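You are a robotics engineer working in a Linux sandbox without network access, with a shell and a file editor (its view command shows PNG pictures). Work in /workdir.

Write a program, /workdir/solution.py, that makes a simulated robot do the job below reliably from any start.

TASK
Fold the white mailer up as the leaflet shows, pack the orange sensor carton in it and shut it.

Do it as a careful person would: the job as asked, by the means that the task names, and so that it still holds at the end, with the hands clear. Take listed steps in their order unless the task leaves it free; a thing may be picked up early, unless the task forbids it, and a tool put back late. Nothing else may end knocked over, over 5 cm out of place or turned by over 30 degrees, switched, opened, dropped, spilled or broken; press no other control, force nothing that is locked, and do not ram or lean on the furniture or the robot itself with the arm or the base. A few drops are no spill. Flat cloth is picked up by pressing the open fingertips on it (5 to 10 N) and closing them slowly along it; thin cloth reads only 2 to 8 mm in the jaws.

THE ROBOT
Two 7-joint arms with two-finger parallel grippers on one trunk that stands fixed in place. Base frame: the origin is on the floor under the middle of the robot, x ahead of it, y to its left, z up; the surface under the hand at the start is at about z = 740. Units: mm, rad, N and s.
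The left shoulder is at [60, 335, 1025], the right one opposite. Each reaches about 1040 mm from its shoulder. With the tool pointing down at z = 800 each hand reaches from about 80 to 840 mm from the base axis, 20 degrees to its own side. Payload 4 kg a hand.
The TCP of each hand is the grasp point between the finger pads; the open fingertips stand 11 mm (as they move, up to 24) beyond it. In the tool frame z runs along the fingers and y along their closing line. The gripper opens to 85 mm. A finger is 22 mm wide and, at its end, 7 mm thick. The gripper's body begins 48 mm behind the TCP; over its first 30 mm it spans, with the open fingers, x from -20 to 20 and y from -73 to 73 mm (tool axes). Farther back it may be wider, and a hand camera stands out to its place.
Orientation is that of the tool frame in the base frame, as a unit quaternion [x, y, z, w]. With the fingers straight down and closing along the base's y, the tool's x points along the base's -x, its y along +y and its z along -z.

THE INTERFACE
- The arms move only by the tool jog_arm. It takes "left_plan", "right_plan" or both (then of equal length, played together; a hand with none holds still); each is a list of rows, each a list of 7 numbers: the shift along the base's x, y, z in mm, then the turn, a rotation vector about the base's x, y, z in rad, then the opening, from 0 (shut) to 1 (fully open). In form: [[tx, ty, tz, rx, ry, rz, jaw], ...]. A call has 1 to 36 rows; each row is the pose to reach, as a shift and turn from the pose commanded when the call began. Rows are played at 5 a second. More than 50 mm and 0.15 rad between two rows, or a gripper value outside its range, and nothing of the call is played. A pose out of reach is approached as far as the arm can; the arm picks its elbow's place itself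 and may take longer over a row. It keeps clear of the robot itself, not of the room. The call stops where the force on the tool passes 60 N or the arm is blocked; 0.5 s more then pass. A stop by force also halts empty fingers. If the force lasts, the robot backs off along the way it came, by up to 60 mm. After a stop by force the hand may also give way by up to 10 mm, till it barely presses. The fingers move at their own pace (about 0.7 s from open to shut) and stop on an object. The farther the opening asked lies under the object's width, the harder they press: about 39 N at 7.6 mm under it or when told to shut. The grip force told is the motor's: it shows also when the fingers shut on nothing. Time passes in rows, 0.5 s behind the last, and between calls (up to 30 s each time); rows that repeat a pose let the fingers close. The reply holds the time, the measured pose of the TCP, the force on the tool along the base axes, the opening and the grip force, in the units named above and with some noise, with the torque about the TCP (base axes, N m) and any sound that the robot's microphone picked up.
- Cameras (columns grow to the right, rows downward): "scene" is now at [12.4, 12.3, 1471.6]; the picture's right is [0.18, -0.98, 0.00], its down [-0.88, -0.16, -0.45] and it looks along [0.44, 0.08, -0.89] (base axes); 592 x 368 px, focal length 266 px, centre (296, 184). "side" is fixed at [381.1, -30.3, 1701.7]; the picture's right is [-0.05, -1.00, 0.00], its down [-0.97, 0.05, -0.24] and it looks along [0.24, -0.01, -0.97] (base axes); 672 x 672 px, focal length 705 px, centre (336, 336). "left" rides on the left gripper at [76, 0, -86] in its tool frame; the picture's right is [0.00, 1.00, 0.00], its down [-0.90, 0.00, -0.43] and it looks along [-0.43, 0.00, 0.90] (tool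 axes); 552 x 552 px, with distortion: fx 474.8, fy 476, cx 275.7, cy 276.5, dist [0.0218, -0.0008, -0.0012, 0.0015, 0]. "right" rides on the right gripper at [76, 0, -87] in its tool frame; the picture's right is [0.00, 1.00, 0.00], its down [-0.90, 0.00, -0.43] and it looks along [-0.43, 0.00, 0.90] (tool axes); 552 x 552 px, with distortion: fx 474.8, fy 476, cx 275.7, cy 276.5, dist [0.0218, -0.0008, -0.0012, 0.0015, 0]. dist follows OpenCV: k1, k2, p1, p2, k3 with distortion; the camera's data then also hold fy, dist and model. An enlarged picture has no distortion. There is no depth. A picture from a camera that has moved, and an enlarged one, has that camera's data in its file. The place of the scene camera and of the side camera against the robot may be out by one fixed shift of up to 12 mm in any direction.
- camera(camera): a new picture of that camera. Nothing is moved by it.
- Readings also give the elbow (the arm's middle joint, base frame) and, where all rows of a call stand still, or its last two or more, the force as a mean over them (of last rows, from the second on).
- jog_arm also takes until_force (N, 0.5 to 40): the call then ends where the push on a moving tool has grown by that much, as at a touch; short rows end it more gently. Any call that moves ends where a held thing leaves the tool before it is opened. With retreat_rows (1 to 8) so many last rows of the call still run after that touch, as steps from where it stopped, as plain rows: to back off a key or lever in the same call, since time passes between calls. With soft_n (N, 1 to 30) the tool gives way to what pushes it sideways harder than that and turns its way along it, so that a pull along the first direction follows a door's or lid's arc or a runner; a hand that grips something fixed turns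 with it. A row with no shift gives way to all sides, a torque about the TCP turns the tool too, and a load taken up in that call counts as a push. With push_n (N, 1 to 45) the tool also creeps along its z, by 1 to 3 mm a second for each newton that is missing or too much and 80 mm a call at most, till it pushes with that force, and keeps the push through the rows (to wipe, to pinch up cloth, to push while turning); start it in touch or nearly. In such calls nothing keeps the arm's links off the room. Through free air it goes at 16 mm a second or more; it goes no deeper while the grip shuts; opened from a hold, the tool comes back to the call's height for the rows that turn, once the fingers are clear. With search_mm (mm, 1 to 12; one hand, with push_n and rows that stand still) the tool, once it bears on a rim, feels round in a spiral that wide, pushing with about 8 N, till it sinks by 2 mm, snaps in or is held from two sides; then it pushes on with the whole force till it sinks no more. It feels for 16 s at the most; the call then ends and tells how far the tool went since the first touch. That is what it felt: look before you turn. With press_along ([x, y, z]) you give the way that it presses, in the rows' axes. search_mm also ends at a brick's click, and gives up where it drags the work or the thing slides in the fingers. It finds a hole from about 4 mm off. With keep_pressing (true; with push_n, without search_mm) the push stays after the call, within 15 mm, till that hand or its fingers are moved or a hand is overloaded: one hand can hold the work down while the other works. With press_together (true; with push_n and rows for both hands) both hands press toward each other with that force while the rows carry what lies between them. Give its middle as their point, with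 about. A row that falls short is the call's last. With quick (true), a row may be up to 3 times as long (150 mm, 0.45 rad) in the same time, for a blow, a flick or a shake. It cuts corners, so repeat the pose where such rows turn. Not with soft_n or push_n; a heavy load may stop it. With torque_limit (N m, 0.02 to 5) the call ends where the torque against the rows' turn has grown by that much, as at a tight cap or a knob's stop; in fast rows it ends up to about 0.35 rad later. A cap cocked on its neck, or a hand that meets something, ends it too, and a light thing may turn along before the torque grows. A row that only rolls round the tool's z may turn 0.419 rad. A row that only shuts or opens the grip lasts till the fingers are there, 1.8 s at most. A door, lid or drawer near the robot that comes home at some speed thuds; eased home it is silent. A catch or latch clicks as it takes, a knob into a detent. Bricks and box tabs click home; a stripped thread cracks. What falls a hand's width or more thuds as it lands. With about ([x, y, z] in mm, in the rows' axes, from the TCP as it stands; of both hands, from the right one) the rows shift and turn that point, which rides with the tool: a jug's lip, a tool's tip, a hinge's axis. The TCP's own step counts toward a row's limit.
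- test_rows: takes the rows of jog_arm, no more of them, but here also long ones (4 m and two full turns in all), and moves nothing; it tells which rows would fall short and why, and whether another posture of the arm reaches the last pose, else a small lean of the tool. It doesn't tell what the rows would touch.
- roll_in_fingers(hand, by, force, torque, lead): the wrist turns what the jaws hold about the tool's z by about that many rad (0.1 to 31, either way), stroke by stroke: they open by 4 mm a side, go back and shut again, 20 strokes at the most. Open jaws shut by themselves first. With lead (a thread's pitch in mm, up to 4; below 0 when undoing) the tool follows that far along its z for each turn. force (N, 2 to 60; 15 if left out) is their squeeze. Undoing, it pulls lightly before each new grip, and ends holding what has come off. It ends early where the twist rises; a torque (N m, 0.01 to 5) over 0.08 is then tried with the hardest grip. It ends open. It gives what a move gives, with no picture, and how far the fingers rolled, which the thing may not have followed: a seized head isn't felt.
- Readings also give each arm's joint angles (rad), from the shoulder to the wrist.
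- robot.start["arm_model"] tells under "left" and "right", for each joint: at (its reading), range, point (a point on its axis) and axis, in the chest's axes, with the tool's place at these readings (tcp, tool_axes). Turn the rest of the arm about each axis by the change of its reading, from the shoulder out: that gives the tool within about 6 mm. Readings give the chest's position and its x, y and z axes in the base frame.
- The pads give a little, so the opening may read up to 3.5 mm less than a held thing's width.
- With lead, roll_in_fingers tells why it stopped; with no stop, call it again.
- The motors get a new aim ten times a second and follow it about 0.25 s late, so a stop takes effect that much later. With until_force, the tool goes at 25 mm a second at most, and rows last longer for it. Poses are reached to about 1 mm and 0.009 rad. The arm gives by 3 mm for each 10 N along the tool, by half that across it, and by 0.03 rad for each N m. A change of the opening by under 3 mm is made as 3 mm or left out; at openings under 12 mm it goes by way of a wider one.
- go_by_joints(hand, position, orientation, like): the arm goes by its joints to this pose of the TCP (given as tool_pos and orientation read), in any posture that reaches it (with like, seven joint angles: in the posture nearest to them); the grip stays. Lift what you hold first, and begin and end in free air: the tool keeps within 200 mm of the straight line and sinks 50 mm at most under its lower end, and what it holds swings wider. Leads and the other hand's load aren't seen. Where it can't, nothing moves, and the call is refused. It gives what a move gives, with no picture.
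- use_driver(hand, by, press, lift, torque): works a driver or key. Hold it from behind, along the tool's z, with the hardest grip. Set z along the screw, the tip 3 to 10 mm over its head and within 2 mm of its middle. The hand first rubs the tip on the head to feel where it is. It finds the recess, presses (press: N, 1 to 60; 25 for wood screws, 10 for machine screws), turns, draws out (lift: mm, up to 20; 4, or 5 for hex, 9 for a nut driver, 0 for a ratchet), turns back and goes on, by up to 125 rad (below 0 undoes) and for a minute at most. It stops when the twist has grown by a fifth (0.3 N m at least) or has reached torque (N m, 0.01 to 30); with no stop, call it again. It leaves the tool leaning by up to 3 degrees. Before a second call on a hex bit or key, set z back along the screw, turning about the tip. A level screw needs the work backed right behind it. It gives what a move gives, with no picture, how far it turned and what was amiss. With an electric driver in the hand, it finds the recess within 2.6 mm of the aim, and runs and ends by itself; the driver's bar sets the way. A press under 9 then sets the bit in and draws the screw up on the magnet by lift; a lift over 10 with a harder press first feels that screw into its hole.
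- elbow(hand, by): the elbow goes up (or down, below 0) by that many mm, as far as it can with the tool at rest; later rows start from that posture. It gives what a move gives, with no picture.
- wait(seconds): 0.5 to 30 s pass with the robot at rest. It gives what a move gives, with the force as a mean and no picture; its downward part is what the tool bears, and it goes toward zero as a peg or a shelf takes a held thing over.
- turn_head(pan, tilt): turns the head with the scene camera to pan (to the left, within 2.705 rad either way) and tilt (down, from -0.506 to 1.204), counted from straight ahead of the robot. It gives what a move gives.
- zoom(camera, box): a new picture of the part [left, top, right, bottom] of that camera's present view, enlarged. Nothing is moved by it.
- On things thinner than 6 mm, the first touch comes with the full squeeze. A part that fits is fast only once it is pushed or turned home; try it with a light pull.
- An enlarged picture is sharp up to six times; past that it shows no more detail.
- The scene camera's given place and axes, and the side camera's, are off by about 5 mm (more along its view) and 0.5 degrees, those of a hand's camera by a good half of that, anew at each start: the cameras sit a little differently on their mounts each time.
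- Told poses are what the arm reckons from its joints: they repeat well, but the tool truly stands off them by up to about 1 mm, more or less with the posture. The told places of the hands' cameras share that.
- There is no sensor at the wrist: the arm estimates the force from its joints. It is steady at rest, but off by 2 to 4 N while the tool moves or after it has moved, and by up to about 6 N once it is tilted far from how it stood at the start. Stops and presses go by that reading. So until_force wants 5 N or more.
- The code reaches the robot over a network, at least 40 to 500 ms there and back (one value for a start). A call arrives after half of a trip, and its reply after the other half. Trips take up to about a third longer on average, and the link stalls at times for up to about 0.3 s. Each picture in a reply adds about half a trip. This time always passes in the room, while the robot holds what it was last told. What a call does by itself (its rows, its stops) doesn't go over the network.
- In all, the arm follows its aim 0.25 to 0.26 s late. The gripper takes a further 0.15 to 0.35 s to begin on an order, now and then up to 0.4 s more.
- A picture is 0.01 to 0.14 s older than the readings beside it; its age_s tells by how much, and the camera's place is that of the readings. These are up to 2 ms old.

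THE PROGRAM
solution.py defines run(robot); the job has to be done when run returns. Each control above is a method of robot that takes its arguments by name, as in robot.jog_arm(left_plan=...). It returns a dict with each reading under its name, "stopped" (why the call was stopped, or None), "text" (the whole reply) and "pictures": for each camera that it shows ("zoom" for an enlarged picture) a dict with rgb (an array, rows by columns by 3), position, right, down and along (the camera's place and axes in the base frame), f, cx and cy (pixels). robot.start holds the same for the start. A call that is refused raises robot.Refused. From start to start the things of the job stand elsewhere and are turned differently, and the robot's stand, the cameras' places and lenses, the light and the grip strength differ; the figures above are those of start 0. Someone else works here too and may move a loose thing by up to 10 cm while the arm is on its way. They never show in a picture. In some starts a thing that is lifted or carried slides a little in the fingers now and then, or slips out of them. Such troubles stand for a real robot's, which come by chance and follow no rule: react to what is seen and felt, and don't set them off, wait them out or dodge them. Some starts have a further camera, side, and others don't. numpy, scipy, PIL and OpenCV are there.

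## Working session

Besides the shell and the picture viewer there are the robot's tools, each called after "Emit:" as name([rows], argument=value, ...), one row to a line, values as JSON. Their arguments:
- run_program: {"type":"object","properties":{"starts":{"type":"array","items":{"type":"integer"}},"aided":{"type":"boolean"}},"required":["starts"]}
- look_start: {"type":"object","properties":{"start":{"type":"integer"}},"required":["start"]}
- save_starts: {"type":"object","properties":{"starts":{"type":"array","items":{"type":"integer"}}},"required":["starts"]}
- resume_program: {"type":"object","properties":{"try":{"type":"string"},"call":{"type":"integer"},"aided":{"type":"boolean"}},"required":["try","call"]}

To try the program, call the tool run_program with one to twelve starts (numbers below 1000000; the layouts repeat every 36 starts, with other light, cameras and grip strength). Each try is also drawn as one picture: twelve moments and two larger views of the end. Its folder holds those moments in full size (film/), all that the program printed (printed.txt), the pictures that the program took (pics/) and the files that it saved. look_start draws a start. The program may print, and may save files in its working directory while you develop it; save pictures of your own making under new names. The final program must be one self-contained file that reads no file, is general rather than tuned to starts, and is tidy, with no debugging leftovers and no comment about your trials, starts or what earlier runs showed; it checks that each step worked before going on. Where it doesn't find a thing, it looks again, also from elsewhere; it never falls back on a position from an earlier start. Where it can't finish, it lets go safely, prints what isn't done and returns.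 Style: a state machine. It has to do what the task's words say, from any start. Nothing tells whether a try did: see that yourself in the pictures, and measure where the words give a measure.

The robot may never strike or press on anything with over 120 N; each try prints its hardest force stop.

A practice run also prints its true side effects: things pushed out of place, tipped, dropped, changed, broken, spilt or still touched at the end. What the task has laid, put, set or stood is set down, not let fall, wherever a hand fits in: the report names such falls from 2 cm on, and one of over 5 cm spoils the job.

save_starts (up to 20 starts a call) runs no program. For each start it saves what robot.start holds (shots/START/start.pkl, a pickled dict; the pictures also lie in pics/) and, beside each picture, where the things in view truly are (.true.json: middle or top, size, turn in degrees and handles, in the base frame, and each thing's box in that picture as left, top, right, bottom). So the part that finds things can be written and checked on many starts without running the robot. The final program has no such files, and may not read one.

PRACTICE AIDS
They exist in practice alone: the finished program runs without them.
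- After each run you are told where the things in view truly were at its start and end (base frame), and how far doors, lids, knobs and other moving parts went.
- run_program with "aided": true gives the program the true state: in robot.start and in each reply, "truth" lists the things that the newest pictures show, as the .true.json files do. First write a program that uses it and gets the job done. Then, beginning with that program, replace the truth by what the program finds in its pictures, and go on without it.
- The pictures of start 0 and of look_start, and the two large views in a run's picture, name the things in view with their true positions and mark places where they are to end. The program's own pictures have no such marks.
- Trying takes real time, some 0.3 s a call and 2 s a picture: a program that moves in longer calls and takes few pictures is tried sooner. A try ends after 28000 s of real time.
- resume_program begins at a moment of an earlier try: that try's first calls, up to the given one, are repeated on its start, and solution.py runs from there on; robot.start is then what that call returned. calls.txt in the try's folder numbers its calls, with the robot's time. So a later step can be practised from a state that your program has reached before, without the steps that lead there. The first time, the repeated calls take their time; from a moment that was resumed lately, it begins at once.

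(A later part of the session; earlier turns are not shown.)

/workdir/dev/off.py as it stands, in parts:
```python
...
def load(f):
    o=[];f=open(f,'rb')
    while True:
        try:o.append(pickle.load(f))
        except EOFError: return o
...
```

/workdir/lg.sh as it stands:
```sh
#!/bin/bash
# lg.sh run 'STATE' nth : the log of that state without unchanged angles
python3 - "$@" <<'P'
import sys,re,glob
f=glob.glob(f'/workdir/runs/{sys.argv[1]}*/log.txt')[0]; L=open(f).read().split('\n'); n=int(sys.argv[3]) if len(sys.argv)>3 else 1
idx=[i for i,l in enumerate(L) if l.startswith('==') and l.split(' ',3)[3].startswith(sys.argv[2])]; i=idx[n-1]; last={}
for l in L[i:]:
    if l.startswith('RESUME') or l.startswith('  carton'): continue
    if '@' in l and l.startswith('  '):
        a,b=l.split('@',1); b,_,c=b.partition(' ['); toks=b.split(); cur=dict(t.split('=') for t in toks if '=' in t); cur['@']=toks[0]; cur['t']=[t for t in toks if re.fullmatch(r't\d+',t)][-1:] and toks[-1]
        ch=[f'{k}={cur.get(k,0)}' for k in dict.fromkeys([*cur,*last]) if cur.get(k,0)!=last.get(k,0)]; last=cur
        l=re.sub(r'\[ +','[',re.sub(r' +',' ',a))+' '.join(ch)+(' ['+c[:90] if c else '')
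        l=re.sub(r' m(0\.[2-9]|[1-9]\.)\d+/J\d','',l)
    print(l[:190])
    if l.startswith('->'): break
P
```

```bash
cd /workdir; cat dev/tail.py dev/dry2.py dev/off.py
```

```text
# ================= development tail (not part of the final program)
import pickle, time as _time
np.set_printoptions(precision=1, suppress=True, linewidth=170)
NAMES = {"front wall": "front", "back wall": "back", "lid": "lid", "tuck flap": "tuck"}
for _s, _w in HAND.items():
    NAMES |= {f"{_w} {a}": (b, _s) for a, b in (("front ear", "front ear"), ("back ear", "back ear"), ("outer wall", "outer"), ("wall top", "ridge"), ("inner wall", "inner"), ("lid wing", "wing"))}
def short(n): return n[:2] if isinstance(n, str) else "LR"[n[1] > 0] + "".join(w[0] for w in n[0].split())
def show(m, names=None):
    return "@%.0f,%.0f,%.1f " % (*m.frame.place[:2], deg(wrap(m.frame.yaw))) + " ".join(f"{short(n)}={v:.0f}" for n, v in m.bends.items() if (abs(v) > 1.5 if names is None else n in names))
class Dev:
    T = {}; log = None; job = None; fresh = []; state = ""; calls = 0; truth_looks = True
def note(*a): print(*a, file=Dev.log, flush=True)
def true_mailer():
    m = Dev.T["white mailer"]; bends = {NAMES[n]: t["now"] for n, t in Dev.T.items() if n in NAMES}
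    rough = Mailer(Frame(*m["centre"][:2], rad(m["yaw"])), bends)
    return rough
def take(reply):
    t = reply.get("truth")
    if t:
        t = t.get("things", []) if isinstance(t, dict) else t
        Dev.fresh = [x["name"].replace("white mailer ", "") for x in t]
        for x in t: Dev.T[x["name"].replace("white mailer ", "")] = x
_call = Body.call
def call(self, control, **kw):
    r = _call(self, control, **kw); take(r); Dev.calls += 1
    if control in ("jog_arm", "wait", "go_by_joints"):
        F = lambda s: HAND[s][0].upper() + "(%.0f %.0f %.0f|%.1f)" % (*self.read(s, "ft_force"), self.width(s))
        moved = [s for s in SIDES if HAND[s] + "_plan" in kw]
        j = Dev.job; tip = ""
        if j and j.mailer:
            for s in moved:
                p = self.pose(s); tip += " %s%s m%.2f/J%d" % (HAND[s][0], np.round(j.mailer.frame.from_base(p.at + p.axes[:, 2] * tip_length(p.jaw))).astype(int), self.arms[s].margin(self.joints(s)), 1 + np.minimum(self.joints(s) - self.arms[s].limits[:, 0], self.arms[s].limits[:, 1] - self.joints(s)).argmin())
        extra = [l for l in r["text"].split("\n") if l and not l.startswith(("stops so", "clock", "left_", "right_", "chest", "head", "left joints", "right joints"))]
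        note(f"  {Dev.calls} {r['clock']:.0f}", F(LEFT), F(RIGHT), tip, (show(true_mailer()) + " t%.0f" % Dev.T["white mailer"]["tilt"]) if Dev.T else "", [e[:110] for e in extra] or "")
    return r
Body.call = call
def record(kind, view, **more):
    p = dict(view.camera.picture); p["rgb"] = cv2.imencode(".png", p["rgb"])[1]
    b = Dev.job.body
    with open("looks.pkl", "ab") as f:
        pickle.dump(dict(kind=kind, pic=p, fix=Dev.job.eyes.fix, balls=np.r_[b.balls(LEFT), b.balls(RIGHT)], q={s: b.joints(s) for s in SIDES}, T=dict(Dev.T), fresh=Dev.fresh, state=Dev.state, call=Dev.calls, **more), f)
_view = Eyes.view
def view(self, points, border=0):
    Dev.view = v = _view(self, points, border); Dev.views.append(v); return v
Dev.views = []
Eyes.view = view
def watched(kind, method):
    def look(self, expected, other):
        Dev.views = []; t0 = _time.process_time(); prior = dict(place=expected.frame.place, bends=dict(expected.bends), hinges=other if kind == "glance" else dict(other)); Dev.shares = []
        try:
            m = method(self, expected, other); info = "share " + ",".join("%.2f" % s for s in Dev.shares[-3:]) + " views %d cpu %.1f" % (len(Dev.views), _time.process_time() - t0)
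            if Dev.T:
                t = true_mailer(); bad = {short(n): (round(m[n]), round(t[n])) for n in PANELS if abs(m[n] - t[n]) > 6}
                note("  " + kind, "err %.1f,%.1f,%.1f" % (*t.frame.from_base(m.frame.origin)[:2], deg(wrap(m.frame.yaw - t.frame.yaw))), str(bad).replace("'", "").replace(" ", ""), info)
            else: note("  " + kind, show(m), info)
            return m
        except Setback:
            note("  " + kind, "FAILED", Dev.shares); raise
        finally:
            for v in Dev.views: record(kind, v, **prior)
    return look
_fit_bends = fit_bends
def fit_bends(*a, **k):
    m, s = _fit_bends(*a, **k); Dev.shares.append(round(float(s), 2)); return m, s
_fit_carton = fit_carton
def fit_carton(view, m, near):
    c, q = _fit_carton(view, m, near); t = Dev.T.get("orange sensor carton", {})
    if Dev.state[:4] in ("SURV", "PARK", "PACK") or q < 0.8 or Dev.last_state[:4] in ("PACK", "PARK"):
        record("carton", view, place=m.frame.place, bends=dict(m.bends), last=near); note("  CARTON", c.frame.place[:2], round(deg(c.frame.yaw)), c.size[1], "q %.2f" % q, t.get("centre"), t.get("yaw"))
    return c, q
Eyes.mailer, Eyes.glance = watched("mailer", Eyes.mailer), watched("glance", Eyes.glance)
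_fit_mounts = fit_mounts
def fit_mounts(*a):
    r = _fit_mounts(*a); note("  mounts share %.2f" % r[2]); return r
Dev.last_state = ""
_init, _enter = Job.__init__, Job.enter
def init(self, robot):
    Dev.log = open("log.txt", "w"); Dev.job = self; take(robot.start); _init(self, robot)
    if robot.start["clock"] > 0: resume(self)
def resume(job):
    R = RESUME; Dev.calls = R["call"]; eyes = job.eyes; eyes.fix = np.array(R["fix"])
    eyes.wide = Camera(job.body.call("camera", camera="scene")["pictures"]["scene"]); v = eyes.view(eyes.TABLE)
    job.mailer = Mailer(Frame(*R["place"]), R["bends"]); job.carton = Carton(Frame(*R["carton"]), CARTON); job.packed = R["packed"]
    job.planner = Planner(job.body.arms, Table(v, job.mailer, job.carton)); job.stations = [Frame(*p) for p in R["stations"]]
    job.first_flap = R["flap"]; job.from_busy = job.planner.busy_area(Mailer(job.stations[0]), job.first_flap, *job.stations); job.hands_out = False
def enter(self, state, part):
    main = state not in (State.WITHDRAW, State.INSPECT)
    if main:
        Dev.state = Dev.last_state = state.name + "".join(f" {p}" for p in part)
        if self.stations: note("RESUME", dict(call=Dev.calls, fix=self.eyes.fix.round(5).tolist(), place=self.mailer.frame.place.round(4).tolist(), bends={n: round(float(v), 1) for n, v in self.mailer.bends.items() if v}, carton=self.carton.frame.place.round(3).tolist(), packed=bool(self.packed), stations=[f.place.round(4).tolist() for f in self.stations], flap=self.first_flap))
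        if STOP and Dev.state.startswith(STOP): raise SystemExit
    else: Dev.state = state.name
    note(f"== {Dev.calls} {self.body.reading['clock']:.0f}", Dev.state)
    try: _enter(self, state, part)
    except Setback as e: note("SETBACK", e); raise
    if state is State.SURVEY: note("stations", [f.place for f in self.stations], self.first_flap, self.eyes.fix * ([1] * 3 + [1000] * 3))
    if state is State.INSPECT: note("-> ", Dev.last_state, show(self.mailer), "packed" * bool(self.packed))
Job.__init__, Job.enter = init, enter
_run = run
def run(robot):
    try: _run(robot)
    except SystemExit: pass
    print("t=%.0f" % Dev.job.body.reading["clock"], Dev.last_state, {k[0].name + str(k[1]): v for k, v in Dev.job.tries.items() if v > 1}, show(true_mailer()) if Dev.T else "")
STOP = RESUME = None
exec(open('/workdir/dev/off.py').read())
import sys,functools
from scipy.spatial import cKDTree
A=vec; tip_len=tip_length
src=open('/workdir/dev/coll.py').read(); exec(src[src.index('def boxpts'):src.index('def handpts')])
def handpts(p): return {k:v[::2]@p.axes.T+p.at for k,v in hand(round(p.jaw)).items()}
DENSE=vec(*[(x,y,1.5) for x in np.arange(-207,207,3) for y in np.arange(-107,255,3)]); DENSE=DENSE[panel_at(DENSE)>=0]; DP=panel_at(DENSE); PN=list(PANELS)
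class Fake:
    class Refused(Exception): pass
    def __init__(s,st):
        s.arms=mkarms(st['arm_model']); s.t=0; s.seen={}; s.free=False; s.job=None; s.last=None
        s.S={k:[Pose(np.array(st[HAND[k]+'_tool_pos']),Rotation.from_quat(st[HAND[k]+'_orientation']).as_matrix(),85),np.array(st[HAND[k]+'_joint angles'])] for k in SIDES}
        s.start=dict(st,**s.reply())
    def reply(s):
        r=dict(clock=s.t,stopped=None,text='')
        for k,(p,q) in s.S.items():
            h=HAND[k]; r.update({h+'_tool_pos':p.at,h+'_orientation':Rotation.from_matrix(p.axes).as_quat(),h+'_gripper_width':p.jaw,h+'_ft_force':np.zeros(3),h+'_joint angles':q})
        return r
    def note(s,k,v): s.seen[k]=min(s.seen.get(k,1e9),v)
    def jog_arm(s,left_plan=None,right_plan=None,**kw):
        W={k:p for k,p in((LEFT,left_plan),(RIGHT,right_plan)) if p}; S0={k:s.S[k][0] for k in W}; m=s.job.mailer
        if m is not s.last: s.last=m; s.tree=cKDTree(m.place(DP,DENSE))
        for i in range(len(next(iter(W.values())))):
            s.t+=0.2
            for k in W:
                r=W[k][i]; p=Pose(S0[k].at+r[:3],rot(r[3:6])@S0[k].axes,r[6]*FULL_OPENING); h=HAND[k][0]
                assert np.linalg.norm(p.at-s.S[k][0].at)<50 and np.linalg.norm(rotvec(p.axes@s.S[k][0].axes.T))<0.15
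                q=s.arms[k].follow(p,s.S[k][1])
                if q is None: s.note(h+'-NOIK'+'t'*s.free,0); q=s.arms[k].reach(p,s.S[k][1]); q=s.S[k][1] if q is None else q
                g=np.minimum(q-s.arms[k].limits[:,0],s.arms[k].limits[:,1]-q)
                if g.min()<0.08: s.note(h+'-J%d'%(g.argmin()+1),g.min())
                s.S[k]=[p,q]
                if FINE:
                  for n,P in handpts(p).items():
                    if not s.free and n in('pad','backing'): continue
                    d,j=s.tree.query(P,distance_upper_bound=7); a=d.argmin()
                    if d[a]<7: s.note(f"{h}{'T'*s.free}-{n}/{PN[DP[j[a]]]}",d[a]-1.5)
                    if P[:,2].min()<TABLE_Z+4: s.note(f'{h}-{n}/table',P[:,2].min()-TABLE_Z)
                g=s.job.planner.table.room(hand_balls(p))
                if g<5: s.note(h+'-leaflet',g)
            g=ball_gap(*[s.arms[k].balls(s.S[k][1],s.S[k][0]) for k in SIDES])
            if g<0:
                a,b=[np.concatenate(list(handpts(s.S[k][0]).values()))[::2] for k in SIDES]; d=cKDTree(a).query(b,distance_upper_bound=30)[0].min()
                s.note('balls',g)
                if d<15: s.note('HANDS'+'t'*s.free,d)
        s.t+=0.8; return s.reply()
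    def wait(s,seconds): s.t+=seconds+0.3; return s.reply()
Eyes.mailer=Eyes.glance=lambda self,m,h=():m
Eyes.check_under_hand=lambda *a:None
_lock=Job.lock_side
def lock(self,side): self.body.clicks+=1; _lock(self,side)
Job.lock_side=lock
Eyes.carton=lambda self,m,c,s=None:c
Job.check_grip=lambda *a:None
_travel=Body.travel
def travel(self,*a):
    self.robot.free=True
    try: _travel(self,*a)
    finally: self.robot.free=False
Body.travel=travel
maps=pickle.load(open('/workdir/data/maps.pkl','rb')); FINE=sys.argv[1]=='fine'
for s in map(int,sys.argv[2:]):
    st=pickle.load(open(f'/workdir/shots/{s}/start.pkl','rb')); mp,cp,td=maps[s]; t=Table.__new__(Table); t.__dict__.update(td)
    r=Fake(st); j=r.job=Job(r); j.mailer=Mailer(Frame(*mp)); j.carton=Carton(Frame(*cp),CARTON); P=j.planner=Planner(j.body.arms,t)
    j.withdraw(); side,poses=P.viewpoints(j.mailer)
    for p in poses: j.travel(side,p)
    j.withdraw(); print(f'--- {s}',r.seen); r.seen={}
    a=P.wall_station(); j.stations=a,P.side_station(a); j.first_flap=P.first_flap(j.mailer,a); j.from_busy=P.busy_area(j.mailer,j.first_flap,*j.stations); t0=time.time()
    while pend:=list(j.pending()):
        state,part=pend[0]; j.tries[state,part]+=1
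        if j.tries[state,part]>3: print('GIVE UP',state,part); break
        try: j.enter(state,part)
        except Setback as e: print('  SETBACK',state.name,part,e)
        if state not in(State.WITHDRAW,State.INSPECT): name=state.name+str(part)
        if state is State.INSPECT:
            if FINE or r.seen: print(f'{r.t:.0f}',name,' '.join(f'{k}:{v:.1f}' for k,v in r.seen.items()).replace("'",'').replace(', ',''),flush=True)
            r.seen={}
    print('end',round(r.t),'cpu',round(time.time()-t0))
import pickle,glob,os,time
for f in sorted(glob.glob('/workdir/src/[a-h]_*.py')): exec(compile(open(f).read(),f,'exec'))
np.set_printoptions(precision=2,suppress=True,linewidth=170)
def mkarms(model): return {s:Arm(model[HAND[s]],vec(0,0,1024.9),np.eye(3)) for s in SIDES}
def shot_balls(arms,sh,only=None):
    return np.concatenate([arms[s].balls(np.array(sh['q'][HAND[s]]),Pose(*sh['pose'][HAND[s]],sh['w'][HAND[s]])) for s in SIDES])
def draw(view,mailer,k=1):
    im=view.camera.picture['rgb'].copy(); im[view.clear==0]=im[view.clear==0]*vec(1,.6,.6)
    im=cv2.resize(im,None,fx=k,fy=k,interpolation=cv2.INTER_CUBIC)
    n,flat,px,nm=view.rims(mailer)
    if len(n):
        o,d=view.drops(px,nm,2)
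        for p,oo,dd in zip(px,o,d): cv2.circle(im,np.int32((p*k-.5)*16),int(16*max(1,k*.6)),(0,255,0) if dd>.12 and abs(oo)<1.3 else (255,0,0),-1,cv2.LINE_AA,4)
    return im
def tile(ims,cols,name='v'):
    H=max(i.shape[0] for i in ims); W=max(i.shape[1] for i in ims); o=[]
    for i in ims: a=np.zeros((H,W,3),np.uint8); a[:i.shape[0],:i.shape[1]]=i if i.ndim==3 else i[...,None]; o.append(a)
    while len(o)%cols: o.append(o[0]*0)
    cv2.imwrite(f'/workdir/pics/{name}.png',np.vstack([np.hstack(o[i:i+cols]) for i in range(0,len(o),cols)])[...,::-1])
import json
def truth(s):
    T=json.load(open(glob.glob(f'/workdir/shots/{s}/pics/*scene.true.json')[0])); T=T if isinstance(T,list) else T['things']; return {t['name']:t for t in T}
def start_view(s,crop=False):
    st=pickle.load(open(f'/workdir/shots/{s}/start.pkl','rb')); arms=mkarms(st['arm_model'])
    balls=np.concatenate([arms[k].balls(np.array(st[HAND[k]+'_joint angles']),Pose(np.array(st[HAND[k]+'_tool_pos']),Rotation.from_quat(st[HAND[k]+'_orientation']).as_matrix(),85)) for k in SIDES])
    p=dict(st['pictures']['scene'])
    if crop:
        px=Camera(p).project(np.array([[150,0,740],[1050,0,740],[520,560,740],[520,-560,740.]])); l,t=np.maximum(px.min(0),0).astype(int); r,b=px.max(0).astype(int)
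        p['rgb']=cv2.resize(p['rgb'][t:b,l:r],None,fx=1.7,fy=1.7,interpolation=cv2.INTER_CUBIC); p['f']*=1.7; p['cx']=(p['cx']-l)*1.7; p['cy']=(p['cy']-t)*1.7
    return st,View(Camera(p),balls)
def mapim(view,t,things=(),k=1):
    g=table_grid(t.LOW,t.HIGH,t.CELL); im=np.stack([view.on_table(view.rgb[...,i].copy(),g) for i in range(3)],-1).clip(0,255).astype(np.uint8)
    im[np.abs(t.inside)<5]=(0,255,0); im[t.from_things==0]=(255,0,255); im[t.from_tall==0]=(160,0,0)
    for polys,col in things:
        for f in polys: cv2.polylines(im,[np.int32(((f[:,:2]-t.LOW)/t.CELL)[:,::-1]*16)],True,col,1,cv2.LINE_AA,4)
    return np.ascontiguousarray(im[250:25:-1,310:40:-1])
def load(f):
    o=[];f=open(f,'rb')
    while True:
        try:o.append(pickle.load(f))
        except EOFError: return o
NAMES = {"front wall": "front", "back wall": "back", "lid": "lid", "tuck flap": "tuck"}
for _s, _w in HAND.items():
    NAMES |= {f"{_w} {a}": (b, _s) for a, b in (("front ear", "front ear"), ("back ear", "back ear"), ("outer wall", "outer"), ("wall top", "ridge"), ("inner wall", "inner"), ("lid wing", "wing"))}
def short(n): return n[:2] if isinstance(n, str) else "LR"[n[1] > 0] + "".join(w[0] for w in n[0].split())
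def vw(r):
    p=dict(r['pic']); p['rgb']=cv2.imdecode(p['rgb'],1); return View(Camera(p,r['fix']),r['balls'])
def true_of(r):
    m=r['T']['white mailer']; return Mailer(Frame(*m['centre'][:2],rad(m['yaw'])),{NAMES[n]:t['now'] for n,t in r['T'].items() if n in NAMES})
def prior_of(r): return Mailer(Frame(*r['place']),r['bends'])
```

View /workdir/pics/v.png

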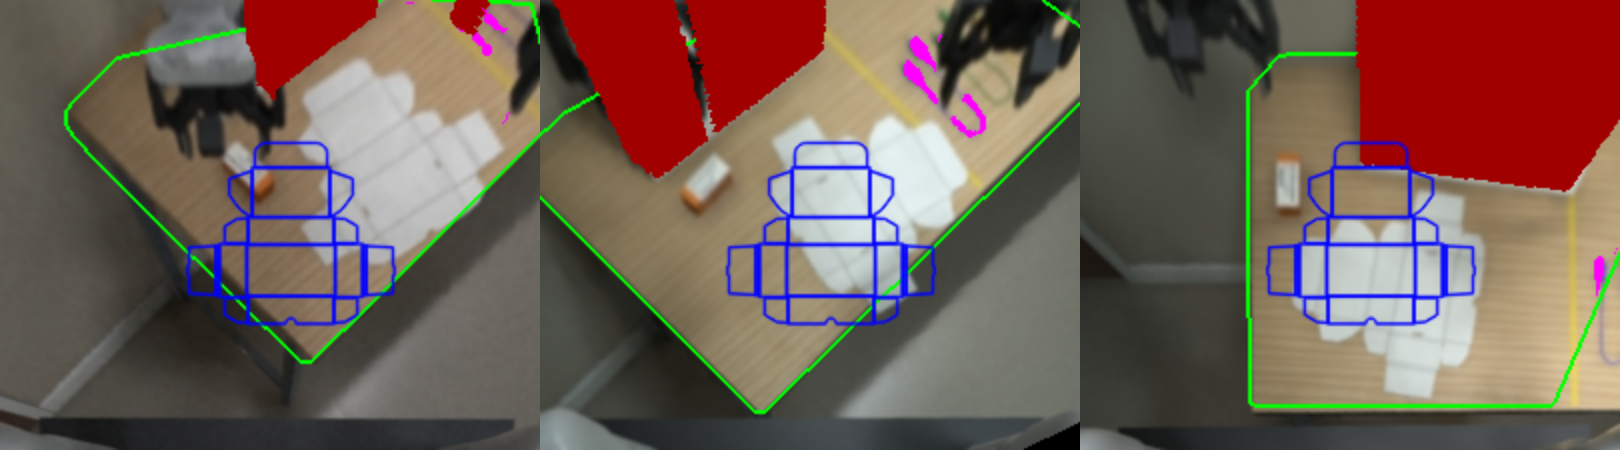

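```bash
cd /workdir; ls runs | tail -15; grep -n -E "^(==|->|SETBACK|stations)" runs/054_start43/log.txt | grep -v -E "WITHDRAW|INSPECT" | cut -c1-200; cat t8.py
```

```text
053_start25
053_start33
053_start7
054_start37
054_start38
054_start39
054_start41
054_start42
054_start43
054_start49
054_start55
054_start58
054_start69
054_start70
054_start71
4:== 2 6 SURVEY
12:stations [array([430. , -40. ,  -1.8]), array([460. , -40. ,  -1.6])] front [ -3.    1.8 -10.4   3.3  -3.2   1.3]
15:->  SURVEY @606,-241,-57.0  
17:== 21 27 PARK
32:->  PARK @606,-241,-57.0  
34:== 33 55 LIFT front
57:->  LIFT front @608,-236,-57.4 fr=39 
59:== 54 91 STEER 0
81:->  STEER 0 @431,-40,-105.0 fr=49 
83:== 74 123 LIFT tuck
106:->  LIFT tuck @430,-39,-105.0 fr=49 tu=42 
108:== 95 157 SWING
126:->  SWING @428,-36,-104.9 fr=49 ba=67 li=9 tu=-7 
128:== 111 200 CREASE 1
147:->  CREASE 1 @412,-24,-110.3 fr=49 ba=82 li=11 tu=-8 Lbe=-6 Rbe=-6 
149:== 128 246 STEER 0
169:->  STEER 0 @425,-39,-105.0 fr=50 ba=80 li=10 tu=-7 Lbe=-6 Rbe=-7 
171:== 146 276 CREASE 1
190:->  CREASE 1 @422,-37,-105.6 fr=50 ba=89 li=10 tu=-7 Lbe=-16 Rbe=-16 
192:== 163 317 CREASE -1
211:->  CREASE -1 @426,-38,-104.2 fr=92 ba=88 li=10 tu=-8 Lfe=-28 Lbe=-16 Rfe=-29 Rbe=-16 
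213:== 180 363 STEER 1
227:->  STEER 1 @461,-40,-90.2 fr=89 ba=86 li=9 tu=-7 Lfe=-28 Lbe=-16 Rfe=-29 Rbe=-16 
229:== 192 387 FOLD_EARS 1
254:SETBACK the mailer is not to be made out
257:SETBACK the mailer is not to be made out
260:SETBACK the mailer is not to be made out
263:SETBACK the mailer is not to be made out
266:SETBACK the mailer is not to be made out
exec(open('dev/off.py').read())
import sys
maps=pickle.load(open('data/maps.pkl','rb')); ims=[]
for s in map(int,sys.argv[1:]):
    st,v=start_view(s); mp,cp,td=maps[s]; t=Table.__new__(Table); t.__dict__.update(td)
    m=Mailer(Frame(461,-40,rad(-90)))
    im=mapim(v,t,[(m.faces()[::2],(0,0,255))]); ims.append(cv2.resize(im,None,fx=2,fy=2))
tile(ims,3)
```

```bash
cd /workdir; ./lg.sh 054_start49 "SHUT" 1; ./lg.sh 054_start38 "SHUT" 1 | tail -12
```

```text
== 366 841 SHUT
 367 847 L(-1 1 -0|66.3) R(-1 2 -0|30.0) l[-95 -5 126] fr=90 ba=90 tu=52 Lfe=89 Lbe=89 Lo=90 Lr=93 Li=86 Lw=104 Rfe=89 Rbe=89 Ro=90 Rr=93 Ri=87 Rw=103 @=437,38,-89.0 t=t0
  glance err 1.7,0.1,0.1 {} share 0.83 views 1 cpu 0.1
 369 849 L(0 0 -1|66.3) R(-1 2 -0|30.0) l[-96 -5 59] 
 370 851 L(-4 2 23|67.3) R(-1 2 -0|30.0) l[-94 -4 54] Lfe=90 Lbe=90 Lw=103
  glance err 1.7,0.3,0.1 {} share 0.83 views 1 cpu 0.1
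 372 855 L(-3 1 24|68.0) R(-2 -2 -1|62.0) r[0 92 219] 
 373 857 L(-3 1 24|68.0) R(-2 0 2|62.0) r[0 92 181] 
 374 858 L(-3 1 24|68.0) R(-2 -2 1|62.0) r[0 60 172] li=3
 375 860 L(-3 1 24|68.0) R(-0 -2 3|62.0) r[0 50 165] li=7 tu=64
 376 862 L(-3 1 24|68.0) R(-0 -2 4|62.0) r[0 37 154] ba=91 li=12 tu=79
 377 863 L(-3 1 24|68.0) R(0 -2 3|62.4) r[0 18 135] li=25 tu=93 @=438,38,-89.0
 378 865 L(-3 1 24|68.0) R(-3 -2 4|62.7) r[0 3 109] li=41 tu=108
 379 867 L(-3 1 24|68.0) R(-5 -2 4|62.7) r[0 -2 92] ba=90 li=54 tu=116
 380 868 L(-3 1 24|68.0) R(-8 -2 4|62.7) r[0 -5 79] ba=89 li=63
 381 869 L(-2 1 24|68.0) R(-6 -3 5|62.7) r[0 -8 69] ba=88 li=70 tu=112
 382 871 L(-2 1 24|68.0) R(-3 -2 1|62.7) r[0 -11 70] ba=90 li=68 tu=108 ['stopped in row 3 (right hand): the held thing left the tool; the commanded pose is now th
 383 872 L(-2 1 24|68.0) R(-3 -2 1|62.7) r[0 -11 70] tu=107 @=439,38,-89.0
 384 874 L(-2 1 24|68.0) R(0 -1 5|66.0) r[0 -13 69] tu=103
 385 875 L(-3 1 23|68.0) R(2 -2 4|70.3) r[0 -17 65] ba=91 li=74 tu=101 Rr=92
 386 876 L(-3 1 24|68.0) R(2 -1 5|71.0) r[0 -19 60] li=83 tu=96
 387 878 L(-2 1 24|68.0) R(2 -1 7|71.0) r[0 -19 59] fr=89 li=85 tu=94
 388 884 L(-2 1 24|68.0) R(2 -1 6|71.0) li=86 @=439,37,-89.0
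 389 886 L(-2 1 23|68.0) R(-0 -2 -1|70.0) r[0 -21 65] 
 390 888 L(-2 1 26|68.3) R(-1 0 -1|70.0) r[0 -22 221] 
== 390 888 WITHDRAW
 391 889 L(0 -0 -1|75.6) R(-1 -0 -0|70.0) l[-112 -5 99] Lfe=89 Lbe=89 ['stopped in row 4 (left hand): the held thing left the tool; the commanded pose is now the
 392 890 L(-1 -1 -2|66.0) R(-1 -0 -0|70.0) l[-131 -4 142] 
 393 894 L(-1 -2 -1|30.0) R(-0 -1 -2|30.0) l[-363 -10 276] r[436 -27 277] 
== 393 894 INSPECT
  mailer err -0.3,-0.5,0.2 {tu:(86,94)} share 0.88,0.84 views 1 cpu 1.5
->  SHUT @439,37,-88.8 fr=89 ba=91 li=90 tu=86 Lfe=91 Lbe=91 Lo=88 Lr=92 Li=87 Lw=100 Rfe=91 Rbe=91 Ro=88 Rr=92 Ri=87 Rw=100 packed
 385 908 L(-4 2 25|69.9) R(3 1 8|72.5) r[0 -17 59] li=84 tu=95
 386 910 L(-4 2 25|69.9) R(2 1 6|71.9) r[0 -18 56] fr=89 li=91 tu=88
 387 916 L(-4 2 25|69.9) R(2 1 6|71.9) 
 388 918 L(-4 2 25|69.9) R(-1 0 1|70.8) r[0 -21 63] 
 389 920 L(-4 2 25|69.9) R(-0 1 -1|70.8) r[0 -21 220] @=443,-42,-91.0
== 389 920 WITHDRAW
 390 922 L(-1 -1 1|65.2) R(-0 2 -0|70.5) l[-111 -5 95] Lfe=89 Lbe=89 ['stopped in row 4 (left hand): the held thing left the tool; the commanded pose is now the
 391 923 L(-1 -0 1|65.2) R(-1 1 -0|70.8) l[-131 -6 141] 
 392 928 L(-0 -1 1|30.4) R(0 -0 0|30.4) l[-441 -26 276] r[359 -18 276] 
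== 392 928 INSPECT
  mailer err 0.4,-0.2,0.3 {} share 0.89,0.84 views 1 cpu 1.4
->  SHUT @443,-42,-90.7 fr=88 ba=91 li=92 tu=84 Lfe=91 Lbe=91 Lo=89 Lr=92 Li=87 Lw=100 Rfe=91 Rbe=92 Ro=88 Rr=92 Ri=87 Rw=100 packed
```

```bash
cd /workdir; ./lg.sh 054_start71 "PACK" 1 | head -20; ./lg.sh 054_start71 "PARK" 1 | head -20; grep stations runs/054_start37/log.txt | head -1 | cut -c1-150; ./lg.sh 054_start37 "STEER 0" 1 | tail -14; python3 -c "
import json,glob
T=json.load(open(glob.glob('/workdir/shots/7/pics/*scene.true.json')[0])); T=T if isinstance(T,list) else T['things']; print([t['name'] for t in T if 'mailer' not in t['name']])"
```

```text
== 338 773 PACK
 339 779 L(0 0 -1|30.0) R(-0 0 2|30.8) r[51 -51 110] fr=90 ba=89 tu=-4 Lfe=89 Lbe=89 Lo=90 Lr=93 Li=86 Lw=7 Rfe=89 Rbe=89 Ro=90 Rr=92 Ri=88 @=436,-22,-90.0 t=t0
  glance err -0.1,0.7,0.0 {} share 0.84 views 1 cpu 0.1
 341 783 L(1 1 -1|30.0) R(0 0 1|2.9) r[51 -51 46] @=437,-22,-90.0
 342 784 L(1 0 -1|30.0) R(-2 -1 23|3.2) r[51 -51 46] 
  glance err -0.6,1.1,0.4 {} share 0.85 views 1 cpu 0.1
SETBACK a pose is out of reach
== 343 784 WITHDRAW
 344 788 L(1 0 -1|30.0) R(2 1 1|27.9) r[94 -54 122] 
 345 793 L(0 0 2|30.0) R(-0 2 2|30.8) l[-421 -15 276] r[378 -21 276] 
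== 345 793 INSPECT
  mailer err -0.6,1.2,0.1 {} share 0.82 views 1 cpu 0.1
  CARTON [750.  117.9] 111 42.0 q 0.90 [749.0, 118.0, 754.0] 111.0
->  PACK @438,-21,-89.9 fr=88 ba=88 li=3 tu=-6 Lfe=90 Lbe=91 Lo=89 Lr=92 Li=87 Lw=4 Rfe=91 Rbe=92 Ro=88 Rr=92 Ri=87 
== 21 30 PARK
 22 46 L(2 -2 2|69.5) R(0 1 2|29.6) l[158 295 90] @=423,-141,-10.0 t=t0
  CARTON [629.  122.1] 0 42.0 q 0.90 [630.0, 123.0, 754.0] 179.0
 24 49 L(0 -2 1|69.5) R(-0 2 0|29.6) l[156 295 22] 
 25 52 L(0 -1 2|42.0) R(-0 2 0|29.6) l[157 295 16] 
 26 53 L(2 -3 0|42.0) R(-0 2 0|29.6) l[157 296 30] 
 27 56 L(2 -1 0|42.0) R(0 1 1|29.6) l[274 313 31] 
 28 57 L(1 1 -1|42.0) R(0 1 1|29.6) l[275 313 23] 
 29 58 L(2 0 2|42.0) R(0 1 1|29.6) l[275 313 16] 
 30 61 L(1 -0 0|50.4) R(0 1 1|29.6) l[275 313 73] 
== 30 61 WITHDRAW
 31 65 L(2 -2 1|30.4) R(0 2 1|29.6) l[-98 532 277] r[43 -256 276] 
== 31 65 INSPECT
  mailer err -0.2,0.2,-0.1 {} share 0.97 views 1 cpu 0.1
  CARTON [750.5 117.3] 111 42.0 q 0.90 [749.0, 118.0, 754.0] 111.0
->  PARK @423,-141,-10.1  
stations [array([430. ,  40. ,  -1.6]), array([430. ,  40. ,  -1.6])] front [  4.   -1.1 -10.8   0.6   5.1  -0.9]
 60 118 L(0 -2 -0|30.0) R(0 3 3|2.8) r[25 -50 26] fr=89 @=575,-68,-149.0
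 61 119 L(0 -2 -0|30.0) R(-0 2 1|2.8) r[25 -50 37] fr=84 ba=3 li=2 @=574,-69,-149.0 t=t5
 62 124 L(0 -2 -0|30.0) R(-2 1 3|2.8) r[119 -168 38] fr=83 ba=4 @=434,41,-90.0 t=t6 li=0
 63 125 L(0 -2 -0|30.0) R(-1 1 3|10.0) r[27 -54 37] fr=61 @=449,38,-90.0 t=t2 ba=0
 64 127 L(0 -2 -0|30.0) R(-1 1 3|16.4) r[27 -63 37] fr=48 t=t0
 65 128 L(0 -2 -1|30.0) R(2 2 3|23.2) r[27 -70 37] 
 66 130 L(0 -2 -0|30.0) R(0 2 3|30.4) r[27 -76 37] 
 67 131 L(0 -2 -0|30.0) R(0 2 4|56.4) r[27 -76 37] 
 68 133 L(0 -2 -0|30.0) R(0 1 3|56.4) r[27 -76 107] 
== 68 133 WITHDRAW
 69 137 L(0 -2 -0|30.0) R(-0 2 2|30.4) l[-360 -10 276] r[441 -10 277] 
== 69 137 INSPECT
  mailer err -0.1,0.1,-0.1 {} share 1.00,1.00 views 1 cpu 0.7
->  STEER 0 @449,38,-90.1 fr=47 
['orange sensor carton']
```

```bash
cd /workdir; ./lg.sh 054_start41 "FOLD_EARS" 1 | head -40;  ./lg.sh 054_start41 "FOLD_EARS" 2 | head -30; ./lg.sh 054_start38 "RAISE_SIDE -1" 1 | tail -22
```

```text
== 158 362 FOLD_EARS 1
 159 368 L(2 -0 2|74.5) R(-1 0 0|29.9) l[-169 0 73] fr=89 ba=89 li=9 tu=-3 Lfe=-23 Lbe=-24 Rfe=-23 Rbe=-24 @=431,-20,-90.0 t=t0
  glance err 0.0,-0.4,0.2 {} share 0.97 views 1 cpu 0.1
 161 371 L(2 2 6|74.2) R(-0 0 0|29.9) l[-171 0 8] 
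 162 373 L(0 3 25|76.0) R(-0 0 0|29.9) l[-171 0 7] 
  glance err 0.0,-0.3,0.1 {} share 0.98 views 1 cpu 0.1
 164 378 L(0 3 25|76.0) R(3 1 0|11.9) r[227 -79 133] 
 165 382 L(0 3 26|76.0) R(2 1 1|11.9) r[150 -102 55] 
 166 384 L(0 3 26|76.0) R(1 2 1|32.0) r[115 -96 25] Rfe=-16
 167 388 L(1 3 26|76.0) R(4 -1 3|35.6) r[87 -45 26] m0.15/J7 fr=88 Rfe=95 @=433,-20,-90.0
 168 390 L(1 3 26|76.0) R(3 -0 1|21.2) r[63 -43 25] m0.13/J7 fr=85 Rfe=143
 169 392 L(1 3 26|76.0) R(6 2 0|6.8) r[58 -48 25] m0.16/J7 fr=88 Rfe=172
 170 395 L(0 3 26|76.0) R(3 3 -1|32.4) r[151 -42 25] m0.17/J7 fr=85 Rfe=90
 171 401 L(0 2 26|76.0) R(2 2 1|12.2) r[150 23 106] 
 172 406 L(0 2 25|76.0) R(1 1 1|12.2) r[150 90 105] 
 173 408 L(0 3 26|76.0) R(3 2 3|12.2) r[150 102 55] 
 174 410 L(0 3 26|76.0) R(5 2 -1|32.4) r[114 97 26] Rbe=-15
 175 413 L(-0 2 26|76.0) R(4 -3 0|36.0) r[86 44 26] m0.15/J7 ba=93 Rbe=96 Ro=-2 @=431,-20,-91.0 t=t1
 176 415 L(-2 12 26|76.7) R(5 -25 5|22.3) r[77 49 25] m0.15/J7 @=438,-12,-88.0 Ro=0
 177 416 L(2 1 4|74.2) R(3 1 0|4.7) r[73 52 25] m0.16/J7 ba=92 Rbe=67 @=434,0,-89.0 t=t0 ['stopped in row 3 (left hand): the force on the tool passed its limit at 60 N (the reading
SETBACK stopped in row 3 (left hand): the force on the tool passed its limit at 60 N (the readings are from after the stop)
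== 177 416 WITHDRAW
 178 419 L(2 1 4|74.2) R(3 2 0|4.7) r[148 52 69] Rbe=53
 179 421 L(1 1 2|73.4) R(3 2 1|4.7) l[-217 1 93] li=8
 180 426 L(-1 -1 2|30.2) R(0 1 -0|29.5) l[-420 -10 276] r[381 -12 276] 
== 180 426 INSPECT
  mailer err 0.6,-1.0,0.2 {} share 0.40,0.97,0.97 views 3 cpu 5.6
->  FOLD_EARS 1 @433,-1,-88.8 fr=85 ba=93 li=7 tu=-2 Lfe=-22 Lbe=-24 Rfe=91 Rbe=53 
== 184 426 FOLD_EARS 1
 185 438 L(3 0 1|73.4) R(-0 0 -1|29.5) l[-170 0 72] fr=85 ba=92 li=8 tu=-3 Lfe=-23 Lbe=-24 Rfe=90 Rbe=53 @=434,0,-89.0 t=t0
  glance err 0.6,-1.2,0.2 {} share 0.97 views 1 cpu 0.1
 187 440 L(2 -1 8|74.2) R(-1 1 -2|29.5) l[-170 0 8] 
 188 442 L(-0 1 24|75.6) R(-1 1 -2|29.5) l[-170 1 7] 
  glance err 0.5,-1.1,0.2 {} share 0.96 views 1 cpu 0.1
 190 446 L(-0 0 24|75.6) R(1 1 0|11.5) r[150 103 55] 
 191 448 L(-1 0 24|75.6) R(3 2 1|31.7) r[114 96 25] 
 192 452 L(-1 0 24|75.6) R(2 -0 1|35.3) r[86 45 25] ba=89 Rbe=98
 193 454 L(-1 1 24|75.6) R(5 -3 2|21.6) r[63 43 25] m0.19/J7 ba=90 Rbe=143
 194 456 L(-0 1 24|75.6) R(1 -3 1|6.8) r[59 50 25] ba=89 Rbe=172 @=433,0,-89.0
 195 460 L(-1 0 25|75.6) R(2 3 1|32.0) r[151 41 25] ba=87 Rbe=93 @=432,0,-90.0
== 195 460 WITHDRAW
 196 462 L(-1 0 25|75.6) R(4 2 1|32.0) r[226 41 68] 
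 197 464 L(2 0 2|73.4) R(3 2 1|32.0) l[-187 -1 44]  ['stopped in row 4 (left hand): the held thing left the tool; the commanded pose is now the
 198 465 L(2 0 1|73.4) R(2 3 0|32.0) l[-214 -1 90] 
 199 469 L(1 -1 1|30.2) R(-0 1 -2|28.8) l[-401 -5 276] r[399 -22 276] 
== 199 469 INSPECT
  mailer err 0.6,-0.4,0.8 {} share 0.97,0.97 views 1 cpu 1.4
->  FOLD_EARS 1 @432,-1,-89.2 fr=84 ba=88 li=6 tu=-2 Lfe=-22 Lbe=-24 Rfe=91 Rbe=93 
 230 560 L(-0 0 4|32.8) R(-5 -3 29|0.0) l[-218 -3 0] 
 231 562 L(-2 11 6|32.5) R(-5 -4 29|0.0) l[-214 -4 0] @=433,-41,-91.0
 232 563 L(-2 11 6|32.5) R(-5 -4 29|0.0) l[-214 -4 0] @=434,-41,-91.0
 233 564 L(-2 11 6|32.5) R(-5 -4 29|0.0) l[-214 -4 0] 
 234 565 L(6 10 2|28.7) R(-6 -4 31|0.0) l[-214 -1 1] @=434,-42,-91.0
 235 566 L(2 12 2|31.9) R(-6 -4 30|0.0) l[-213 -2 5] Lo=2 Lr=2
 236 571 L(1 2 2|31.9) R(-5 -5 28|0.0) l[-157 -3 51] Lo=6 Lr=12 Li=78 Rfe=90
 237 572 L(0 3 1|31.9) R(-5 -5 28|0.0) l[-157 -3 71] Lo=15 Lr=9 Li=68
 238 576 L(1 -0 1|77.7) R(-5 -5 27|0.0) l[-174 -15 87] Li=37 Lo=0 Lr=0
 239 580 L(0 3 3|2.9) R(-5 -4 28|0.0) l[-149 -15 22] Lo=7 Lr=10 Li=72
 240 585 L(0 3 -9|3.2) R(-3 -2 28|0.0) l[-90 -15 80] Lo=88 Lr=-2 Li=3 @=434,-40,-91.0 t=t2
 241 589 L(1 3 -9|3.2) R(-3 -2 28|0.0) Lo=89 Li=2 @=435,-40,-91.0
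 242 590 L(-0 -0 2|44.1) R(0 -1 2|0.0) l[-132 -14 66] Lo=48 Li=25 @=435,-37,-91.0 t=t0 Lr=0 ['stopped in row 5 (right hand): the force on the tool passed its limit at 60 N (the readin
SETBACK stopped in row 5 (right hand): the force on the tool passed its limit at 60 N (the readings are from after the stop)
== 242 590 WITHDRAW
 243 592 L(0 0 0|44.1) R(0 -1 2|0.0) l[-133 -16 163] 
 244 594 L(0 0 0|44.1) R(-1 -3 -1|0.0) r[30 -15 99] 
 245 599 L(-1 0 1|29.9) R(-0 0 -0|29.9) l[-415 -25 267] r[331 -3 261] 
 246 600 L(0 1 1|29.9) R(-0 1 -0|29.9) l[-441 -25 276] r[358 -3 276] 
== 246 600 INSPECT
  mailer err 0.5,0.2,0.0 {} share 0.95,0.95 views 1 cpu 1.4
->  RAISE_SIDE -1 @435,-38,-91.0 fr=85 ba=86 li=6 tu=-2 Lfe=91 Lbe=91 Lo=47 Lr=2 Li=25 Rfe=91 Rbe=92 Ro=47 Rr=2 Ri=24 
```

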